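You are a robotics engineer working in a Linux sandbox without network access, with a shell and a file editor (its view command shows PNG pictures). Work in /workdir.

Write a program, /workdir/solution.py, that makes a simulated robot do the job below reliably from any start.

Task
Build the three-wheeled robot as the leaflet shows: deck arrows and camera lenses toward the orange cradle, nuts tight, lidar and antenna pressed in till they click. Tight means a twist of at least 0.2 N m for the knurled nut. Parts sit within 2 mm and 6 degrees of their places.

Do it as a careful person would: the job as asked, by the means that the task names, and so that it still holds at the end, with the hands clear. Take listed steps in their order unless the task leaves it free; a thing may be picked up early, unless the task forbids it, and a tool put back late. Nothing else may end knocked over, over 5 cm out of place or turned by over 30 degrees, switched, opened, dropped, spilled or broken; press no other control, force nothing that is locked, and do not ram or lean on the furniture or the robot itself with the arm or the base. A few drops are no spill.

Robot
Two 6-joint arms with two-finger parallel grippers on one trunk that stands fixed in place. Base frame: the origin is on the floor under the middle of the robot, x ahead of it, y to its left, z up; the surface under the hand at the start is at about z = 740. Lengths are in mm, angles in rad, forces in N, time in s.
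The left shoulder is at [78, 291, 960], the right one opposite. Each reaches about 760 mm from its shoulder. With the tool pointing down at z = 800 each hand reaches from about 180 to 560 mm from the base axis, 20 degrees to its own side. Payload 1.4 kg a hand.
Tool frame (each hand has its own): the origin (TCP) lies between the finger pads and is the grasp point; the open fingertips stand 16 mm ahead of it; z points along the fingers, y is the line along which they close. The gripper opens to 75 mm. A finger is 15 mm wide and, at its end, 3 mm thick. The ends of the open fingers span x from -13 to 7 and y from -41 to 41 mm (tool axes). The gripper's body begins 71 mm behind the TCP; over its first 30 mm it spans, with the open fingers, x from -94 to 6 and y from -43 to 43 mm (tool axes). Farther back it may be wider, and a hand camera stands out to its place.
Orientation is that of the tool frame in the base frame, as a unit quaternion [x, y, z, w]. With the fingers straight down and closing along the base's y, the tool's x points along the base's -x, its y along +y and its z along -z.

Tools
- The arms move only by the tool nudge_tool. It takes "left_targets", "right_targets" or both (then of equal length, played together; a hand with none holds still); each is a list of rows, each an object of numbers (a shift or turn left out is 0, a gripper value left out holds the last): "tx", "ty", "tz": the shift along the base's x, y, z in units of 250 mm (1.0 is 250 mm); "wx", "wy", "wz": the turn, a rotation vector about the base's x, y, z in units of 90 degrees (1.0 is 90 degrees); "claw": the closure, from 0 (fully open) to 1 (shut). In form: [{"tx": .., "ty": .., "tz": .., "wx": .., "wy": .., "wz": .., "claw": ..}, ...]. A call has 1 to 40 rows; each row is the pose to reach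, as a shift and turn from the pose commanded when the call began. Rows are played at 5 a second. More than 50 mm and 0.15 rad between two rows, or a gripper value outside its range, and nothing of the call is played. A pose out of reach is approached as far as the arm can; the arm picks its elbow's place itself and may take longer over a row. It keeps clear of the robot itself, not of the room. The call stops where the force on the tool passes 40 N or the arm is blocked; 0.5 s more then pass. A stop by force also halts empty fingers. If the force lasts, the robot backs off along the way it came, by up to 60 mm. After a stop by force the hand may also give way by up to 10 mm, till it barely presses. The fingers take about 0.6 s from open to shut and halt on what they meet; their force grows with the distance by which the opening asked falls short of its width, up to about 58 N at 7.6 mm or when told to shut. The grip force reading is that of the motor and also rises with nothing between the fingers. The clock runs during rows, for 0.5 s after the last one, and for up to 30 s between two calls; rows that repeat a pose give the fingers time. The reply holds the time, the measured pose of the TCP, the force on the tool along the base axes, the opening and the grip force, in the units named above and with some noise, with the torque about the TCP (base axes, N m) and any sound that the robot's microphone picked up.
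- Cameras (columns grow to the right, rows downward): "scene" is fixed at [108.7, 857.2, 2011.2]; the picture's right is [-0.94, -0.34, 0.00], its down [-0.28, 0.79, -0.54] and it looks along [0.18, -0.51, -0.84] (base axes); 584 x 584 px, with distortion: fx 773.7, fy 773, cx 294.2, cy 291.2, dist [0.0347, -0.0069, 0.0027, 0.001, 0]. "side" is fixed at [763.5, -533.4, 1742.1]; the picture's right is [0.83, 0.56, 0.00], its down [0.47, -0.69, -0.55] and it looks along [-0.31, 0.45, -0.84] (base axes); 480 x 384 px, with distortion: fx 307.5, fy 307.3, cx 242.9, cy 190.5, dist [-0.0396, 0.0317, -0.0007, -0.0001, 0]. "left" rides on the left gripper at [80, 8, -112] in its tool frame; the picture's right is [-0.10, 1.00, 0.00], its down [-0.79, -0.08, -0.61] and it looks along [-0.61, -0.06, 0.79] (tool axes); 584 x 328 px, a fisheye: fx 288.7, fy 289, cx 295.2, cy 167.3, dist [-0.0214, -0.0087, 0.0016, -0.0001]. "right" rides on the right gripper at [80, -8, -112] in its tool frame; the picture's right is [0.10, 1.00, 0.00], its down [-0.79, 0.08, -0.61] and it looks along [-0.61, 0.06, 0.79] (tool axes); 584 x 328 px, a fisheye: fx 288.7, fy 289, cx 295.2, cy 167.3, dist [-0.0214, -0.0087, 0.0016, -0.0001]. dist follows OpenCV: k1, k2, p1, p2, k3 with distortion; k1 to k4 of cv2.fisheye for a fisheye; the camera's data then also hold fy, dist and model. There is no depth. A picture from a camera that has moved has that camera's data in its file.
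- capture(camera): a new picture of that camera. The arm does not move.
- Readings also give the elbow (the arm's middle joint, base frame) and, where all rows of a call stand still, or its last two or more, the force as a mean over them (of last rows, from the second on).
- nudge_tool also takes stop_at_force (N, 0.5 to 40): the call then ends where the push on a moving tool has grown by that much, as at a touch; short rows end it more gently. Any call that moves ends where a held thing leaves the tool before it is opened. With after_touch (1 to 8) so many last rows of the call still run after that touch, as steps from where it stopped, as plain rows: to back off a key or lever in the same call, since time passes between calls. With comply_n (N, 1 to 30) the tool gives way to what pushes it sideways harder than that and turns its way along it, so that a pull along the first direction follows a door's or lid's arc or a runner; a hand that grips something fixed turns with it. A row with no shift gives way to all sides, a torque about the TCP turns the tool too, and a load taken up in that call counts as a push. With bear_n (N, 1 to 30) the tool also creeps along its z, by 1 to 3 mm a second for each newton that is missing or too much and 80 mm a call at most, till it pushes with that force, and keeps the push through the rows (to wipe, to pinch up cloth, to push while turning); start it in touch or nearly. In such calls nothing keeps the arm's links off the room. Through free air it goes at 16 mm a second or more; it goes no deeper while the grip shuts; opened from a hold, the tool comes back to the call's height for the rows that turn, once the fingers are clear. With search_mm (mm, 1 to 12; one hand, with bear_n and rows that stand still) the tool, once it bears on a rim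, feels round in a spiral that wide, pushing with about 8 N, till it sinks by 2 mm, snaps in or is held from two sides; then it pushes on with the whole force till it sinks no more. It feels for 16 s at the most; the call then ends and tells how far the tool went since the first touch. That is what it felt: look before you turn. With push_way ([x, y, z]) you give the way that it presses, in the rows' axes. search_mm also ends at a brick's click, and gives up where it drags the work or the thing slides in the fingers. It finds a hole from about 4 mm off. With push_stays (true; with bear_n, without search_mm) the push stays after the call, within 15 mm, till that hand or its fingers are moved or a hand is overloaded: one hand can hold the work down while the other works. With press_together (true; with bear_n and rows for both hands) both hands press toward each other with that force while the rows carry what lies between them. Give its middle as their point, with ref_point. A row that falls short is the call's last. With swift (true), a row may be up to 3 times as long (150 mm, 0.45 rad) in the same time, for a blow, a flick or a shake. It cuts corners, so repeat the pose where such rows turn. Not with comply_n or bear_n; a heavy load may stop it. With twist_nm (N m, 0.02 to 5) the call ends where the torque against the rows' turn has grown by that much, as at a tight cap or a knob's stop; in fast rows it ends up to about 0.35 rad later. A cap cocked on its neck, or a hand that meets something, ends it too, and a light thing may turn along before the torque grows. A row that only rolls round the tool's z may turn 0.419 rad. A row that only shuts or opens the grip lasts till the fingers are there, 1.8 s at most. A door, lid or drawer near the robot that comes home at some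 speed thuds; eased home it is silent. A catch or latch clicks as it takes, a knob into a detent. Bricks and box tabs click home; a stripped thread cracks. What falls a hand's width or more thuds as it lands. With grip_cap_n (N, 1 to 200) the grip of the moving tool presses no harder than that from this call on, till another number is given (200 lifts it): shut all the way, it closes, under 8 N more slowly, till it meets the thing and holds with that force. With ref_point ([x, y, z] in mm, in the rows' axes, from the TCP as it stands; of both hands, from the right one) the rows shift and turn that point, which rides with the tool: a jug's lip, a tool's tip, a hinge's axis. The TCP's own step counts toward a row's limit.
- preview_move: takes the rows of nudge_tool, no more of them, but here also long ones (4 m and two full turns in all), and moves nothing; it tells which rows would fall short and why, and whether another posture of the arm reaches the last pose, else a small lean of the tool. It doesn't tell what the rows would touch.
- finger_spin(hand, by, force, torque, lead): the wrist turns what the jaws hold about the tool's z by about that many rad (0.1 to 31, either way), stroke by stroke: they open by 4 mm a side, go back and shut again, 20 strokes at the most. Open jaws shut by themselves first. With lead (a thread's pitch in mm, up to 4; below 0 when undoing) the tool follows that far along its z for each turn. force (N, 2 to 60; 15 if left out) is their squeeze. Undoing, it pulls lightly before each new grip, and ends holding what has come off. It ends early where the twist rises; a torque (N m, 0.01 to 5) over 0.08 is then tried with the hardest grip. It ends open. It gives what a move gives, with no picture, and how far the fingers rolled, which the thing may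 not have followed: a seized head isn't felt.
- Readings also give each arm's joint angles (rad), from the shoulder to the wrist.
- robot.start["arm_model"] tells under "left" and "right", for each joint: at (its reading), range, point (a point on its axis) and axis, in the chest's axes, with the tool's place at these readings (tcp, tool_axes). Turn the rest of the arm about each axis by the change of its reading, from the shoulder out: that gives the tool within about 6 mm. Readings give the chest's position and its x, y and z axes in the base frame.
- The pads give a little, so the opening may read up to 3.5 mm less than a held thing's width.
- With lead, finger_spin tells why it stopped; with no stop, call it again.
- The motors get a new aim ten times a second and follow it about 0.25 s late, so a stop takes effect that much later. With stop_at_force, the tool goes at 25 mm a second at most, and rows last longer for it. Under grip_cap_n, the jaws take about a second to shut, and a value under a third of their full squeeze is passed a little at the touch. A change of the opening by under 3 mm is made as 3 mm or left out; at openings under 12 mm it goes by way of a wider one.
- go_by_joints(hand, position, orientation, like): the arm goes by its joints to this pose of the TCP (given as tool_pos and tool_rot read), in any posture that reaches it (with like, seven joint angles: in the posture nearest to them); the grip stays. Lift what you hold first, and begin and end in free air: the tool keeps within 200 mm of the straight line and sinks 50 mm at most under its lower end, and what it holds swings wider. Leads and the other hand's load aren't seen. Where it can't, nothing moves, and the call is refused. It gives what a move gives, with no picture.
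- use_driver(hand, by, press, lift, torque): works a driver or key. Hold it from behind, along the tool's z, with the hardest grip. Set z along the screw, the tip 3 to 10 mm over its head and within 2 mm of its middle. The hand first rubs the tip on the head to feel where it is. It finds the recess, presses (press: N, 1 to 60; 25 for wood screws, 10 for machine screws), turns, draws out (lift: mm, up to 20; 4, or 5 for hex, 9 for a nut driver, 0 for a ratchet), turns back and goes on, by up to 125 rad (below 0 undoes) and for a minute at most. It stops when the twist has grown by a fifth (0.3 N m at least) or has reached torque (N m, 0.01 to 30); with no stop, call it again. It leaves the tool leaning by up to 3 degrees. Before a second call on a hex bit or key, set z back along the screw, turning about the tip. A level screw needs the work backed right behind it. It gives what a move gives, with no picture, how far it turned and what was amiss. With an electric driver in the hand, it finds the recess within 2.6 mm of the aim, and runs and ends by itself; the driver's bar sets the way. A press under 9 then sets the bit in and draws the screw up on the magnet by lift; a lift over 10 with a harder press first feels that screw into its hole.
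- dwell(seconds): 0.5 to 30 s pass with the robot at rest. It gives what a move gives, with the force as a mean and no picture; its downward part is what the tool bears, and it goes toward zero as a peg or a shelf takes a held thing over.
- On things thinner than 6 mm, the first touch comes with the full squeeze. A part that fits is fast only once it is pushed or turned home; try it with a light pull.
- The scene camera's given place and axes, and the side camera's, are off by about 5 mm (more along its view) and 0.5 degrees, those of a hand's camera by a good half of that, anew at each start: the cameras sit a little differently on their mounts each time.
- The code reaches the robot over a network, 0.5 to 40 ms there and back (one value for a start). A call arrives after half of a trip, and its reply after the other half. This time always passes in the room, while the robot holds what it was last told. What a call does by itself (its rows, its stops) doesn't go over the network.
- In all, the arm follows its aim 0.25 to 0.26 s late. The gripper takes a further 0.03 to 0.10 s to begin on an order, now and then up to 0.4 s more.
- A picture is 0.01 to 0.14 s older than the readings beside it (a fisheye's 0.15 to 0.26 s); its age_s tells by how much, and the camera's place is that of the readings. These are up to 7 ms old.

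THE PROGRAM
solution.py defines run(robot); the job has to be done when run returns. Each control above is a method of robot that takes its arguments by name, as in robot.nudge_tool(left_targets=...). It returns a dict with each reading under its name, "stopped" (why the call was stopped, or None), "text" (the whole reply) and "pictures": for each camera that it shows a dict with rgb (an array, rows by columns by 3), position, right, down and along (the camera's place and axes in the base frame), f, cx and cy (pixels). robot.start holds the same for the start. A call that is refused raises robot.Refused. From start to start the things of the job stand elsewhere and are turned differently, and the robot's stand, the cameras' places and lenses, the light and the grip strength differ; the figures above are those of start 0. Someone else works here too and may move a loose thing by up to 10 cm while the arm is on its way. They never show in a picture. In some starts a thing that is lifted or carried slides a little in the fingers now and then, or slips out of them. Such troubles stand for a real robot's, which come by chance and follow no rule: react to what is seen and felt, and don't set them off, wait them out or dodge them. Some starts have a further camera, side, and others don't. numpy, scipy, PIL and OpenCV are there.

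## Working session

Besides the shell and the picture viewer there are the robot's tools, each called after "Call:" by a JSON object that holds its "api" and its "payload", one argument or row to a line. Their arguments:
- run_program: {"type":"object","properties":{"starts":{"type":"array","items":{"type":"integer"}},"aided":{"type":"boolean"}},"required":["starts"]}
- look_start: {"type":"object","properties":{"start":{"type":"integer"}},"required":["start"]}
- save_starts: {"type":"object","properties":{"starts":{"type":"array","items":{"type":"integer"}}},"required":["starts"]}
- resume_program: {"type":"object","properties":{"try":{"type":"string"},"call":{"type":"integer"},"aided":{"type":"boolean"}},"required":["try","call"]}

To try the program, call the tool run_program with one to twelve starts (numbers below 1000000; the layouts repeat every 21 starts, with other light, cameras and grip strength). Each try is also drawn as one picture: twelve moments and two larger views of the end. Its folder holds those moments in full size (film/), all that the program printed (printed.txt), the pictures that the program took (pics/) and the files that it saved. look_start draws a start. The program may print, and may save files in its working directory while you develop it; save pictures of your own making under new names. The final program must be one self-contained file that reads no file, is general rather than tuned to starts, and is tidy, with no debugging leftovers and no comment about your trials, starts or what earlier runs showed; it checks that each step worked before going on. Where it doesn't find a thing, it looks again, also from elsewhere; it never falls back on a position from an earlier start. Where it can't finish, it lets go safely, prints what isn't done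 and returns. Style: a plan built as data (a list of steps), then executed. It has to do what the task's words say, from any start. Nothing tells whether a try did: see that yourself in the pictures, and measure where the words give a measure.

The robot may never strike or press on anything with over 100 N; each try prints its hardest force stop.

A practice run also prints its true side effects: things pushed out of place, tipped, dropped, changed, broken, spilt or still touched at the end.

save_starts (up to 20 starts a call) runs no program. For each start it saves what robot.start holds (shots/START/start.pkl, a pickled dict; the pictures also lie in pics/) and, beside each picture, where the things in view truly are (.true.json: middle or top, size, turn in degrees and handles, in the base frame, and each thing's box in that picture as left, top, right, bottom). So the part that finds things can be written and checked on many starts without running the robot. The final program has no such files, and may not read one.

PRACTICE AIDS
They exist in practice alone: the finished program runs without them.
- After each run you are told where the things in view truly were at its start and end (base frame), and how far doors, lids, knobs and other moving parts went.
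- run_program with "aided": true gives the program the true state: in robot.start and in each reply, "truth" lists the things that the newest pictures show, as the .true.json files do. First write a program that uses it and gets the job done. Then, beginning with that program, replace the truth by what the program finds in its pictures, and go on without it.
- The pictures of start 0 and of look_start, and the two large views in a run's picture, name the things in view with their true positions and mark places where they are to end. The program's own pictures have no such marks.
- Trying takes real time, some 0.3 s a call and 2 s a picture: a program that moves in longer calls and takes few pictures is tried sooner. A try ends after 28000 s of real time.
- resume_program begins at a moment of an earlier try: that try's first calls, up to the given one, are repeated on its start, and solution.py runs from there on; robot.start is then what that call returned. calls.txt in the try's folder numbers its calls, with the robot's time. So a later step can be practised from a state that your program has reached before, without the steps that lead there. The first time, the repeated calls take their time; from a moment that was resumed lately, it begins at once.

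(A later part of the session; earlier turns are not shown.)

```bash
cd /workdir && cat src/h_eyes.py src/c_parts.py; cat dev/m_full.py; cat dev/build.py
```

```text
# ---------------------------------------------------------------- looking

KIT = {"lower": 1, "upper": 1, "battery": 1, "computer": 1, "drive": 3, "long": 3, "nut": 3,
       "lidar": 1, "stereo": 1, "antenna": 1, "short": 3}
SWEEP = [(-120, 170), (-130, 440), (70, 470), (230, 420), (190, 150)]


class Eyes:
    """Takes the cameras where they are needed, and keeps the list of bodies true to what they show."""

    def __init__(self, rig):
        self.rig, self.sight, self.album, self.chassis, self.faced, self.hints = rig, rig.sight, [], None, [], {}

    def parts(self, kind):
        return [body for body in self.sight.bodies if body.kind == kind]

    def missing(self):
        return [kind for kind, count in KIT.items() for _ in range(count - len(self.parts(kind)))]

    def keep(self, count):
        """Drops all but the last pictures."""
        while len(self.album) > count:
            self.sight.forget(self.album.pop(0))

    def shoot(self, camera):
        """A new picture, by which the camera's place is corrected from what is built so far."""
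        picture = self.rig.capture(camera)
        self.album.append(picture)
        self.keep(30)
        for body in self.sight.bodies:
            if body is self.chassis or body.seated and body.kind in ("lower", "upper"):
                self.sight.fit(picture, body)
        return picture

    def jostle(self, distance, degrees):
        """Allows for what is built having shifted and turned in the jig, in which it has some play."""
        built = [self.chassis, *(body for body in self.sight.bodies if body.seated)]
        self.sight.nudge(built, np.zeros(3), spread(distance, distance, 0.02, 0.02, 0.02, degrees))

    def look(self, arm, target, near, far, slope, space=None, **wishes):
        travel(arm, (space or Space(arm)).viewpoint(np.array(target, float), near, far, slope, **wishes))
        return self.shoot(arm.hand)

    def nearest_arm(self, point):
        return min(self.rig.arms.values(), key=lambda arm: norm(arm_base(arm.hand) - point) + 1000 * bool(arm.load))

    def calibrate(self):
        """Finds the chassis, and learns from it how the arms and cameras truly stand."""
        sight = self.sight
        for heading in (1.05, 1.25, 0.85, 1.1):
            pictures = []
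            for arm in self.rig.arms.values():
                travel(arm, PARKED[arm.hand] + (SIDE[arm.hand] * heading, 0, 0, 0, 0, 0))
                pictures.append(self.shoot(arm.hand))
            for picture in pictures:
                for finger in sight.fingers[picture.camera][:2]:
                    sight.fit(picture, finger)
            found = [found for picture in pictures for found in Search(sight, [picture]).candidates("station")[:1]]
            for frame, _, _ in sorted(found, key=lambda found: -found[2]):
                before = sight.belief.copy()
                chassis = sight.add("station", shift(*frame[:3, 3]) @ STATION, spread(35, 35, 0.01, 0.01, 0.01, 8))
                if all(sight.fit(picture, chassis, 0.6) for picture in pictures):
                    self.chassis = chassis
                    break
                sight.forget(chassis)
                sight.belief = before
            if self.chassis:
                break
        else:
            raise Trouble("the chassis is not to be seen")
        sight.station = sight.where(self.chassis) @ STATION
        for arm in self.rig.arms.values():
            for roll, slope in ((-70, 60), (0, 75), (70, 45)):
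                picture = self.look(arm, carry(sight.where(self.chassis), (0, 0, 40)), 270, 340, slope, roll=radians(roll))
                for finger in sight.fingers[arm.hand][:2]:
                    sight.fit(picture, finger)
        sight.station = sight.where(self.chassis) @ STATION
        self.chassis.kind, self.chassis.shape = "chassis", SHAPES["chassis"]
        for kind, frame in (("jig", sight.where(self.chassis)), ("racks", sight.station)):
            sight.tie(sight.add(kind, frame, np.eye(6)), self.chassis, frame, spread(0.3, 0.3, 0.1, 0.01, 0.01, 0.05))
        Search(sight, self.album).find("leaflet")

    def sweep(self):
        """Pictures of the whole bench."""
        for arm in self.rig.arms.values():
            for x, y in SWEEP:
                target = carry(self.sight.station, (x, -SIDE[arm.hand] * y, 0)) + self.sight.random.normal(size=3) * (20, 20, 0)
                with suppress(Trouble):
                    self.look(arm, target, 300, 460, 60)
            travel(arm, PARKED[arm.hand])
        for camera in self.rig.fixed_cameras:
            self.shoot(camera)

    def search(self):
        """Looks in the pictures at hand for whatever is not known; tells whether all is known then."""
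        search = Search(self.sight, self.album, self.hints)
        for kind in ["leaflet"] * (not self.parts("leaflet")) + self.missing():
            body = search.find(kind)
            note("found", kind, body and self.sight.where(body)[:3, 3])  #dbg
        return not self.missing()

    def survey(self):
        for _ in range(2):
            self.sweep()
            if self.search():
                break
        self.rig.floor = BENCH
        self.keep(0)

    def check(self, picture, *wanted):
        """Fits the loose parts that are near in the picture, and looks for those that are gone; tells whether none was."""
        sight, gone = self.sight, []
        for body in sorted(sight.bodies, key=lambda body: -body.shape.radius):
            if body.kind in KIT and not body.seated and not body.hand:
                gain, area = sight.presence(picture, body)
                if body in wanted or area > 300:
                    if gain < -0.8 or sight.fit(picture, body, 0.4) == 0 and (gain < 0.3 or body in wanted):
                        gone.append(body)
            elif body in wanted:
                sight.fit(picture, body, 0.4)
        if gone:
            self.relocate(gone)
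        return not gone

    def relocate(self, bodies):
        """Looks for these parts anew: first round where they were, then all over the bench."""
        places = [self.sight.where(body)[:3, 3] for body in bodies]
        note("relocate", [body.kind for body in bodies], places)  #dbg
        for body in bodies:
            self.sight.forget(body)
        self.keep(1)
        self.rig.floor = BENCH + 60
        for place in places[:3]:
            ways = []
            for slope in (70, 45):
                picture = self.look(self.nearest_arm(place), (*place[:2], BENCH + 20), 300, 420, slope, unlike=ways)
                ways.append(self.sight.where(picture)[:3, 2])
        if self.search():
            self.rig.floor = BENCH
        else:
            self.survey()

    def face(self, body):
        """Tells the stereo camera's front from its back by the lighter strip under its lenses."""
        sight, evidence, ways = self.sight, 0, []
        patches = np.array([[(11.45, y, z) for y in np.linspace(-half, half, 9) for z in heights]
                            for half, heights in ((25, (3.5, 5.5, 7.5)), (12, (15, 18, 21)))])
        for _ in range(4):
            frame = sight.where(body)
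            picture = self.look(self.nearest_arm(frame[:3, 3]), carry(frame, body.shape.middle), 200, 340, 40,
                                unlike=[frame[:3, 1]] * 3 + ways)
            if not self.check(picture, body):
                return
            camera = inverse(sight.where(body)) @ sight.where(picture)
            side = np.sign(camera[0, 3])
            points = carry(inverse(camera), patches * (side, 1, 1))
            pixels, depth = picture.pixels(points), norm(points, axis=2)
            seen = picture.shows(pixels) & (sight.cast(picture, unit(points).reshape(-1, 3))[0].reshape(depth.shape) > depth - 2)
            if seen.mean(1).min() > 0.4:
                strip, panel = (np.median(row[mask]) for row, mask in zip(sample(picture.tones, pixels)[..., 0], seen))
                evidence += side * np.clip(np.log(strip / panel) / 0.2 - 1, -1, 1) * abs(unit(camera[:3, 3])[0])
                note("face", side, np.log(strip / panel), evidence, camera[:3, 3])  #dbg
            if abs(evidence) > 0.45:
                break
            ways = [sight.where(picture)[:3, 2]]
        if evidence < 0:
            sight.belief.values[body] = sight.belief.values[body] @ HALF_TURNS[1]
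        self.faced.append(body)
# ---------------------------------------------------------------- the kit, the station and the hand

STUD_OUT, STUD_TOP = 66.0, 131.0
THIRDS = turn("z", np.arange(3) * 2 * np.pi / 3)
STATION = turn("z", np.pi)
LYING = turn("y", np.pi / 2)
BENCH_AREA = np.array([(-235, -620), (465, 615)])
DECK_RACKS = np.array([(45, 235, 12), (45, -235, 12)])


def hexagon(far, near):
    half = (near - far / 2) / np.sin(np.pi / 3)
    return np.vstack(carry(THIRDS, [(far, -half, 0), (far, half, 0)]))[:, :2]


def cradle(material):
    return [box(xs, (side * inner, side * 22.2), (29.9, 41.3), material) for side in (-1, 1)
            for xs, inner in (((59.9, 96.2), 18.7), ((59.9, 63.3), 14.1), ((92.7, 96.2), 14.1))]


def rim(middle, half_x, half_y, top, material):
    """A rectangular frame on a deck, given by its inner half sizes."""
    wall = 2.25
    x0, x1, y = middle - half_x, middle + half_x, half_y + wall
    return [box(xs, ys, (3.5, top), material) for xs, ys in (
        ((x0 - wall, x0), (-y, y)), ((x1, x1 + wall), (-y, y)),
        ((x0 - wall, x1 + wall), (half_y, y)), ((x0 - wall, x1 + wall), (-y, -half_y)))]


def deck(material, arrows):
    solids = [cylinder(86.05, 0, 3.5, material, sides=72),
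              *threefold([cylinder(3.25, 1, 3.55, "hole", (-STUD_OUT, 0), sides=12)])]
    for x, y in arrows:
        solids += [prism([(x, y - 13.2), (x, y + 13.2), (x + 15.6, y)], 1, 3.6, "orange"),
                   box((x - 10.3, x), (y - 4.8, y + 4.8), (1, 3.6), "orange")]
    return solids


def spacer(half, material):
    return [cylinder(7, -half, half, material), cylinder(3.05, -half - 0.05, half + 0.05, "hole", sides=12)]


# Sections of a finger: z, x from, x to, gap to the pad's plane, thickness at the front and at the back.
FINGER = np.array([(14.3, -4.6, 6.6, 0, 2.7, 2), (-12.4, -28.9, 6.6, 0.35, 7.5, 3), (-40, -60, 7.1, 2.1, 18.4, 7)])


def finger(side):
    sections = [[(front, side * gap, z), (front, side * thick, z), (back, side * gap, z), (back, side * thin, z)]
                for z, back, front, gap, thick, thin in FINGER]
    return [(np.array(a + b), "gripper") for a, b in zip(sections, sections[1:])]


def racks():
    """The racks on the bench, from the middle of the jig, in which the chassis' orange cradle points along -x."""
    solids = [box((-158, -121), (165, 385), (0, 16), "fixture"), box((-188, -163), (-406, -135), (0, 6), "fixture"),
              box((-20, 110), (-408, -372), (0, 14.5), "fixture"), box((-25, 115), (-418, -360), (0, 4), "fixture")]
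    solids += [box((-5, 95), (y - 5, y + 5), (0, 12), "fixture") for y in (-280, -190, 190, 280)]
    solids += [cylinder(2.5, 6, 20, "steel", (-175, -155 - 46 * k), sides=8) for k in range(6)]
    return solids


CHASSIS = [prism(hexagon(96.7, 80), 25.9, 29.9, "plate"), *cradle("orange"), *threefold(cradle("black"))[6:],
           *threefold([cylinder(2.85, 29.9, 130.6, "steel", (-STUD_OUT, 0), sides=16)])]
JIG = [prism(hexagon(92.7, 75.8), 0, 25.9, "wood"),
       *threefold([box((-89.8, -81), (-14.75, 14.75), (26.4, 33.4), "dark"), box((-89.8, -75.8), (-14.75, 14.75), (0, 26.4), "wood")])]
SOLIDS = {
    "station": CHASSIS + JIG,
    "chassis": CHASSIS,
    "jig": JIG,
    "racks": racks(),
    "trunk": [box((-80, 167), (-433, 433), (798, 861), "unknown"), box((-80, 110), (-300, 300), (0, 798), "unknown"),
              cylinder(32, 861, 1900, "unknown", (-48, 0), sides=8),
              *(cylinder(46, 861, 985, "unknown", arm_base(hand)[:2], sides=8) for hand in HANDS)],
    "leaflet": [box((0, 192), (-210, 210), (0, 3), "paper"),
                *moved(turn("y", radians(29.5)), [box((0, 3), (-210, 210), (1, 303), "paper")]),
                (np.array([(x, y, z) for x, z in ((6, 3), (190, 3), (125, 210)) for y in (-140, 140)], float), "unknown")],
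    "drive": [box((-13.55, 13.55), (-17.55, 17.55), (-14.45, 14.45), "alloy"),
              *moved(LYING, [cylinder(11.9, -43.7, -13.55, "steel"), cylinder(11.9, -51.5, -43.7, "black"),
                             cylinder(25.6, 19, 39.5, "rubber"), cylinder(19, 19, 40, "blue")])],
    "short": spacer(15, "ink"),
    "long": spacer(25, "red"),
    "lower": [*deck("teal", [(-12.8, -62.2), (-12.8, 62.2)]), *rim(-8.1, 18.95, 36.95, 16, "rim"),
              *rim(52.1, 17.95, 28.95, 11, "rim")],
    "upper": [*deck("white", [(-27.5, -50.1)]), *rim(57.9, 12.9, 33.9, 11, "black"),
              cylinder(18.5, 3.5, 17, "black", sides=32), cylinder(10.1, 3.5, 17.05, "hole"),
              cylinder(7.5, 3.5, 12.6, "brass", (-30.2, 52)), cylinder(3.6, 3.5, 12.65, "hole", (-30.2, 52), sides=12)],
    "nut": [cylinder(13.1, 6.3, 17, "brass"), cylinder(5.9, 0, 6.3, "brass"), cylinder(2.8, -0.05, 17.05, "hole", sides=12)],
    "battery": [box((-17.65, 17.65), (-35.5, 35.5), (0, 30), "yellow"), box((-12, 12), (-25, 25), (1, 30.1), "label")],
    "computer": [box((-16.5, 16.5), (-27.6, 27.6), (0, 16.7), "purple"), box((-12.9, 12.9), (-22.5, 22.5), (16.7, 22), "fins")],
    "stereo": [box((-11.3, 11.3), (-32.3, 32.3), (0, 27.95), "case"), box((-11.25, 11.25), (-32.25, 32.25), (1, 28), "fixture"),
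               box((0, 11.4), (-30, 30), (10.9, 25.5), "black")],
    "lidar": [cylinder(9.1, 0, 8.3, "black"), cylinder(24.65, 8.3, 22.3, "dark", sides=32),
              cylinder(23.1, 22.3, 43.35, "black", sides=32), cylinder(23.05, 23, 43.4, "dark", sides=32)],
    "antenna": [cylinder(3.2, -8, 0, "brass", sides=12), cylinder(6.2, 0, 24.4, "black", sides=16),
                cylinder(4.6, 24.4, 78, "black", top_radius=3.6, sides=16)],
    "finger+": finger(1),
    "finger-": finger(-1),
    "palm": [box((-98, 10), (-66, 66), (-75, -38), "unknown"), cylinder(33, -260, -75, "unknown", (-44, 0), sides=8),
             box((-20, 68), (-12, 12), (-122, -106), "unknown")],
}
SHAPES = {kind: Shape(solids) for kind, solids in SOLIDS.items()}

UPRIGHT = np.eye(4)[None]
TUMBLES = np.concatenate([turn("x", radians([90, 180, 270])), turn("y", radians([90, 270]))])
ROUND = turn("z", np.arange(24) * np.pi / 12)
HALF_TURNS = turn("z", np.array([0, np.pi]))
ROUND_BOTH_WAYS = np.concatenate([ROUND, ROUND @ turn("x", np.pi)])


@dataclass
class Kind:
    """What the bodies of one shape have in common."""
    name: str
    stances: np.ndarray
    turns: np.ndarray
    tilts: float = radians(2)
    raised: float = 1.0
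    swing: float = np.pi


KINDS = {
    "station": Kind("chassis in its jig", STATION[None], UPRIGHT, radians(0.01), 0, 0.6),
    "leaflet": Kind("leaflet", UPRIGHT, UPRIGHT, radians(0.01), 0, 0.6),
    "lower": Kind("lower deck", UPRIGHT, UPRIGHT, radians(6)),
    "upper": Kind("upper deck", UPRIGHT, UPRIGHT, radians(6)),
    "battery": Kind("battery", UPRIGHT, HALF_TURNS),
    "computer": Kind("computer", UPRIGHT, HALF_TURNS),
    "drive": Kind("drive unit", turn("y", radians([-11.3, 0])), UPRIGHT, radians(12)),
    "lidar": Kind("lidar", UPRIGHT, ROUND),
    "antenna": Kind("antenna", np.array([np.eye(4), turn("y", radians(91))]), ROUND),
    "long": Kind("long spacer", np.array([np.eye(4), LYING]), ROUND_BOTH_WAYS, radians(6)),
    "nut": Kind("nut", UPRIGHT, ROUND),
    "stereo": Kind("stereo camera", UPRIGHT, UPRIGHT),
    "short": Kind("short spacer", np.array([np.eye(4), LYING]), ROUND_BOTH_WAYS, radians(6)),
}


def finger_balls():
    """Balls (x, y, z, radius) that fill the finger on the side of +y, its pad at y = 0."""
    balls = []
    for z in (14.5, 11, 7, 3, -2, -8, -15, -23, -32, -42, -52):
        back = np.interp(-z, (-16, 12.4, 40, 52), (-5, -29, -60, -96))
        radius = np.interp(-z, (-16, 12.4, 40, 52), (1.5, 3.7, 9.2, 12))
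        count = int((7 - back - 2 * radius) / max(4, 1.5 * radius)) + 2
        balls += [(x, radius, z, radius) for x in np.linspace(back + radius, 7 - radius, count)]
    return np.array(balls)


FINGER_BALLS = finger_balls()
PALM_BALLS = np.array([(x, y, -66, 12) for x in np.linspace(-85, -2, 6) for y in np.linspace(-32, 32, 5)]
                      + [(x, y, -88, 14) for x in np.linspace(-80, -8, 4) for y in (-29, 0, 29)]
                      + [(-44, 0, z, 31) for z in (-110, -135, -165)] + [(x, 0, -114, 7) for x in range(0, 70, 12)])


def hand_balls(hand, opening):
    """Balls that fill a hand, in its tool frame. They swell away from the tips, where the hand's place is less sure."""
    one = FINGER_BALLS + (0, opening / 2, 0, 0)
    balls = np.vstack([one, one * (1, -1, 1, 1), PALM_BALLS, (82, -8 * SIDE[hand], -115, 16)])
    balls[:, 3] += 0.025 * np.maximum(np.hypot(balls[:, 0], balls[:, 2]) - 30, 0)
    return balls


def link_balls(hand, joints):
    """Balls along the wrist and the arm, in the base frame."""
    frames = arm_frames(hand, joints)
    along = [(3, [(-64, 0, 72, 40), (0, 0, 30, 38), (0, 0, 0, 42)]),
             (2, [(0, 0, 0, 50), (-55, 0, 45, 52), *((-60, 0, z, 44) for z in (100, 150, 200))]),
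             (1, [(0, 0, 264 * u, 48) for u in (0.55, 0.78)])]
    return np.concatenate([placed(frames[link], np.array(balls, float)) for link, balls in along], -2)


def placed(frame, balls):
    middles = carry(frame, balls[:, :3])
    return np.concatenate([middles, np.broadcast_to(balls[:, 3:], middles.shape[:-1] + (1,))], -1)


def dev_main(robot): _final_run(robot)
#!/usr/bin/env python
"""build.py            -> final solution.py (no #dbg lines)
build.py MAIN.py [k=v] -> dev solution.py with tail and dev_main from MAIN.py"""
import sys,glob,re
src="\n\n".join(open(f).read().strip("\n")+"\n" for f in sorted(glob.glob('/workdir/src/*.py')))
if len(sys.argv)<2:
    src="".join(l for l in src.splitlines(True) if not l.rstrip().endswith('#dbg'))
else:
    src+=open('/workdir/dev/tail.py').read()+"\n"+open(sys.argv[1]).read()+"\n"+"".join(a+"\n" for a in sys.argv[2:])
compile(src,'solution.py','exec')
open('/workdir/solution.py','w').write(src); print('built',src.count("\n"),'lines')
```

```bash
cd /workdir && cat tmp/s1.py; echo ------; cat tmp/p1.py; echo -----; cat tmp/rp3.py; echo ----; cat dev/tail.py; cat tmp/ed.py; cat n
```

```text
exec(open('/workdir/tmp/p1.py').read().split("if __name__")[0])
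def simulate(arm,A,q0,tau=0.24):
    q=q0.copy(); out=[]; last=q0
    for a in A:
        for s in np.arange(1,11)/10:
            q=q+(last+s*(a-last)-q)*(1-np.exp(-0.02/tau)); out.append(q)
        last=a
    return np.array(out)
H=None
for lay in map(int,sys.argv[1:]):
    eyes,C=world(lay); rig=eyes.rig; S=rig.sight
    if H is None: H=Hands(eyes)
    H.eyes,H.rig,H.sight=eyes,rig,S; P=H.planner; P.rig,P.sight=rig,S
    for step in PLAN[:16]:
        body=H.candidates(step)[0]; S.belief.values[body]=H.seat_frame(step); body.seated=True
        if step.finish=='screw':
            arm,first,span=P.stroke(body,H.seat_frame(step)); foot=S.where(body)[:3,3]
            tools=lambda a: pose(at=foot)@turn('z',-np.asarray(a))@first
            Q=np.degrees(arm.joints_for(tools(np.array([0,span/2,span]))))
            s=f'{lay} {foot[:2].round()} {arm.hand[0]} span {np.degrees(span):.0f} lean {np.degrees(np.arccos(-first[2,2])):.0f} j3min {Q[:,2].min():.0f} j5 {Q[0,4]:.0f}..{Q[2,4]:.0f}'
            g=inverse(first)@np.r_[0,0,11.65,1]; s+=f' nut at x{g[0]:.1f} z{g[2]:.1f}'
            for per in (15,22.5):
                n=int(np.ceil(np.degrees(span)/per-1e-6)); ang=np.r_[np.linspace(0,span,n+1)[1:],span,span]
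                q=simulate(arm,arm.joints_for(tools(ang)),arm.joints_for(tools(0.)))
                T=arm.tool_at(q); e=(inverse(T)@np.r_[foot+11.65*UP,1])[:,:3]-g[:3]
                s+=f' | {per}: err {abs(e).max(0).round(1)} tilt {np.degrees(abs(T[:,2,1]).max()):.1f}'
            print(s,flush=True)
------
exec(open('/workdir/dev/dv.py').read()); ECHO=False
class R: pass
def world(lay):
    r=R(); r.start=load(lay); rig=Rig(r); S=rig.sight; rig.floor=BENCH; z=spread(*[.01]*6)
    for h in HANDS: S.belief.values[h,'base']=pose(at=arm_base(h))
    c=centre(lay); c=(round((c[0]-25)/50)*50+25,round((c[1]-30)/50)*50+30)
    S.station=shift(*c,BENCH); C=S.station@STATION; eyes=Eyes(rig); eyes.chassis=S.add('chassis',C,z); S.add('jig',C,z); S.add('racks',S.station,z); S.add('leaflet',shift(c[0]+215,c[1],BENCH),z)
    for k,T in map(truthpose,things(lay)): S.add(k,T,z)
    S.add('antenna',S.station@shift(90,-391,14),z); S.add('lidar',shift(400,-680,BENCH),z); S.add('nut',shift(300,-680,BENCH),z)
    return eyes,C
if __name__=='__main__':
  H=None
  for lay in map(int,sys.argv[1:]):
    eyes,C=world(lay); rig=eyes.rig; S=rig.sight; t=time.time()
    if H is None: H=Hands(eyes)
    H.eyes,H.rig,H.sight=eyes,rig,S; P=H.planner; P.rig,P.sight=rig,S; out=[]; t=time.time()
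    for step in PLAN:
        kind=step.kind; bodies=[b for b in eyes.parts(kind) if not b.seated]
        if not bodies: out.append(kind[:3]+':none'); S.add(kind,H.seat_frame(step),spread(*[.01]*6)).seated=True; continue
        body=H.candidates(step)[0]; s=''
        for hop in range(5):
            _NOTES.clear()
            try: m=P.plan(body,*H.seat_frames(step),step.entry+14,0)
            except Trouble: s+='NOWAY'+_NOTES[-1].split('pick')[1].replace(' ','_'); break
            if m is None:
                p=S.where(body); h=P.haul(body)
                if h: s+=f'drag{h[0].hand[0]}({h[2][0]:.0f},{h[2][1]:.0f})'; S.belief.values[body]=pose(at=h[2])@p; continue
                s+=f'NOPICK({p[0,3]:.0f},{p[1,3]:.0f},y{np.degrees(np.arctan2(p[1,0],p[0,0])):.0f})'; break
            s+=m.arm.hand[0].upper(); S.belief.values[body]=m.target
            if m.final: s+=f'{m.cost:.0f}'; break
        if step.finish=='screw':
            S.belief.values[body]=H.seat_frame(step)
            try: s+=f's{np.degrees(P.stroke(body,H.seat_frame(step))[2]):.0f}'
            except Trouble: s+='NOSTROKE'
        out.append(kind[:2]+':'+s); S.belief.values[body]=H.seat_frame(step); body.seated=True
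    print(lay,C[:2,3],f'{time.time()-t:.0f}s',' '.join(out),flush=True)
-----
"""rp3.py RUN checkpoint stop step : replays with the run's own sources, drawing every see trial"""
import sys,glob
SRC=sys.argv[5] if len(sys.argv)>5 else '/workdir/src'
exec(open('/workdir/dev/dv.py').read().replace("'/workdir/src/*.py'","SRC+'/*.py'")); ECHO=False
run,cp,stop,k=sys.argv[1],int(sys.argv[2]),int(sys.argv[3]),int(sys.argv[4])
L=tape(run); R=Replay(L,cp,stop); eyes=state(run,cp); eyes.rig.robot=R; H=Hands(eyes); S=eyes.sight
ims=[]; saved=[]
orig=Hands.see
def see(self,arm,cameras):
    before=freeze((self.eyes,arm)) if False else None
    orig(self,arm,cameras)
    body=arm.load
    for p in self.eyes.album[-len(cameras):]:
        c=p.pixels(carry(inverse(S.where(p)),carry(S.where(body),body.shape.middle))); sc=5
        im=draw(S,p,[body],sc); x,y=(c*sc).astype(int); x=np.clip(x,220,im.shape[1]-220); y=np.clip(y,220,im.shape[0]-220)
        im=im[y-220:y+220,x-220:x+220].copy(); cv2.putText(im,f'{R.i} {p.camera}',(4,14),0,.5,(255,255,0),1); ims.append(im)
    print(R.i,'in hand',S.belief.values[body][:3,3],S.belief.values[body][:3,2])
Hands.see=see
try: H.place(PLAN[k])
except Replay.End: pass
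print('\n'.join(n for n in _NOTES if ' see ' in n or 'fit' in n and PLAN[k].kind in n)[-3500:])
sheet(ims,4)
----


# ======================================================================== dev tail
import pickle, time, traceback, io, base64, zlib, os
np.set_printoptions(precision=2, suppress=True, linewidth=220)
_T0 = time.time(); _NOTES = []; _TAPE = None
def _fmt(a):
    if isinstance(a, (float, np.floating)): return f"{a:.2f}"
    if isinstance(a, (list, tuple)): return "(" + " ".join(_fmt(b) for b in a) + ")"
    return str(a)
def note(*a):
    _NOTES.append(f"[{len(_TAPE.log) - 1 + _TAPE.base if _TAPE else 0} {time.time() - _T0:.0f}s] " + " ".join(_fmt(b) for b in a))
    if ECHO: print(_NOTES[-1])
ECHO = False; TIME_CAP = 5400; MAX_MISHAPS = 4
class Tape:
    def __init__(s, robot):
        s._r = robot; s.start = robot.start; s.Refused = robot.Refused; s.base = 0
        s.log = [("start", {}, s.slim(robot.start), 0)]; s.spent = 0
    def slim(s, r):
        r = dict(r)
        if "pictures" in r:
            r["pictures"] = {c: {**p, "rgb": cv2.imencode(".png", np.asarray(p["rgb"]))[1].tobytes()} for c, p in r["pictures"].items()}
        return r
    def __getattr__(s, name):
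        def call(**kw):
            t = time.time()
            if t - _T0 > TIME_CAP: raise SystemExit("time cap")
            try: r = getattr(s._r, name)(**kw)
            except s.Refused as e:
                s.log.append((name, kw, {"refused": str(e)}, time.time() - t)); note("REFUSED", name, e); raise
            s.log.append((name, kw, s.slim(r), time.time() - t)); s.spent += time.time() - t
            return r
        return call
class _P(pickle.Pickler):
    def persistent_id(s, o):
        if isinstance(o, type) and globals().get(o.__name__) is o and o.__module__ == Trouble.__module__: return ("g", o.__name__)
        if isinstance(o, Shape):
            for k, v in SHAPES.items():
                if v is o: return ("s", k)
        if isinstance(o, Tape): return ("r", 0)
class _U(pickle.Unpickler):
    def persistent_load(s, i): return globals()[i[1]] if i[0] == "g" else SHAPES[i[1]] if i[0] == "s" else _TAPE
def freeze(o):
    f = io.BytesIO(); _P(f).dump(o); return zlib.compress(f.getvalue(), 1)
def thaw(b): return _U(io.BytesIO(zlib.decompress(b))).load()
def checkpoint(o, name=""):
    if SAVE:
        n = len(_TAPE.log) - 1 + _TAPE.base
        open(f"state_{n}.bin", "wb").write(freeze(o)); note("checkpoint", name)
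SAVE = True
_final_run = globals().get("run")
def run(robot):
    global _TAPE
    _TAPE = Tape(robot)
    try: dev_main(_TAPE)
    except BaseException:
        note(traceback.format_exc()); print(traceback.format_exc()[-300:])
    finally:
        pickle.dump(_TAPE.log, open("tape.pkl", "wb")); open("notes.txt", "w").write("\n".join(_NOTES) + "\n")
        print(f"calls {len(_TAPE.log) - 1} pics {sum(e[0] == 'capture' for e in _TAPE.log)} real {time.time() - _T0:.0f}s in calls {_TAPE.spent:.0f}s")
def sub(f,a,b):
    f='/workdir/src/'+f if '/' not in f else f
    s=open(f).read(); assert s.count(a)==1,(f,s.count(a),a); open(f,'w').write(s.replace(a,b))
def between(f,a,b,new):
    f='/workdir/src/'+f if '/' not in f else f
    s=open(f).read(); i=s.index(a); j=s.index(b,i) if b else len(s); open(f,'w').write(s[:i]+new+s[j:])
#!/bin/bash
# n [run] [grep -v pattern]: short notes of a run
d=$(ls -d /workdir/runs/${1:-}* | tail -1); echo $d; grep -v " fit \|candidate\|found ${2:+\\|$2}" $d/notes.txt | sed 's/  */ /g' | cut -c1-${W:-200}
```

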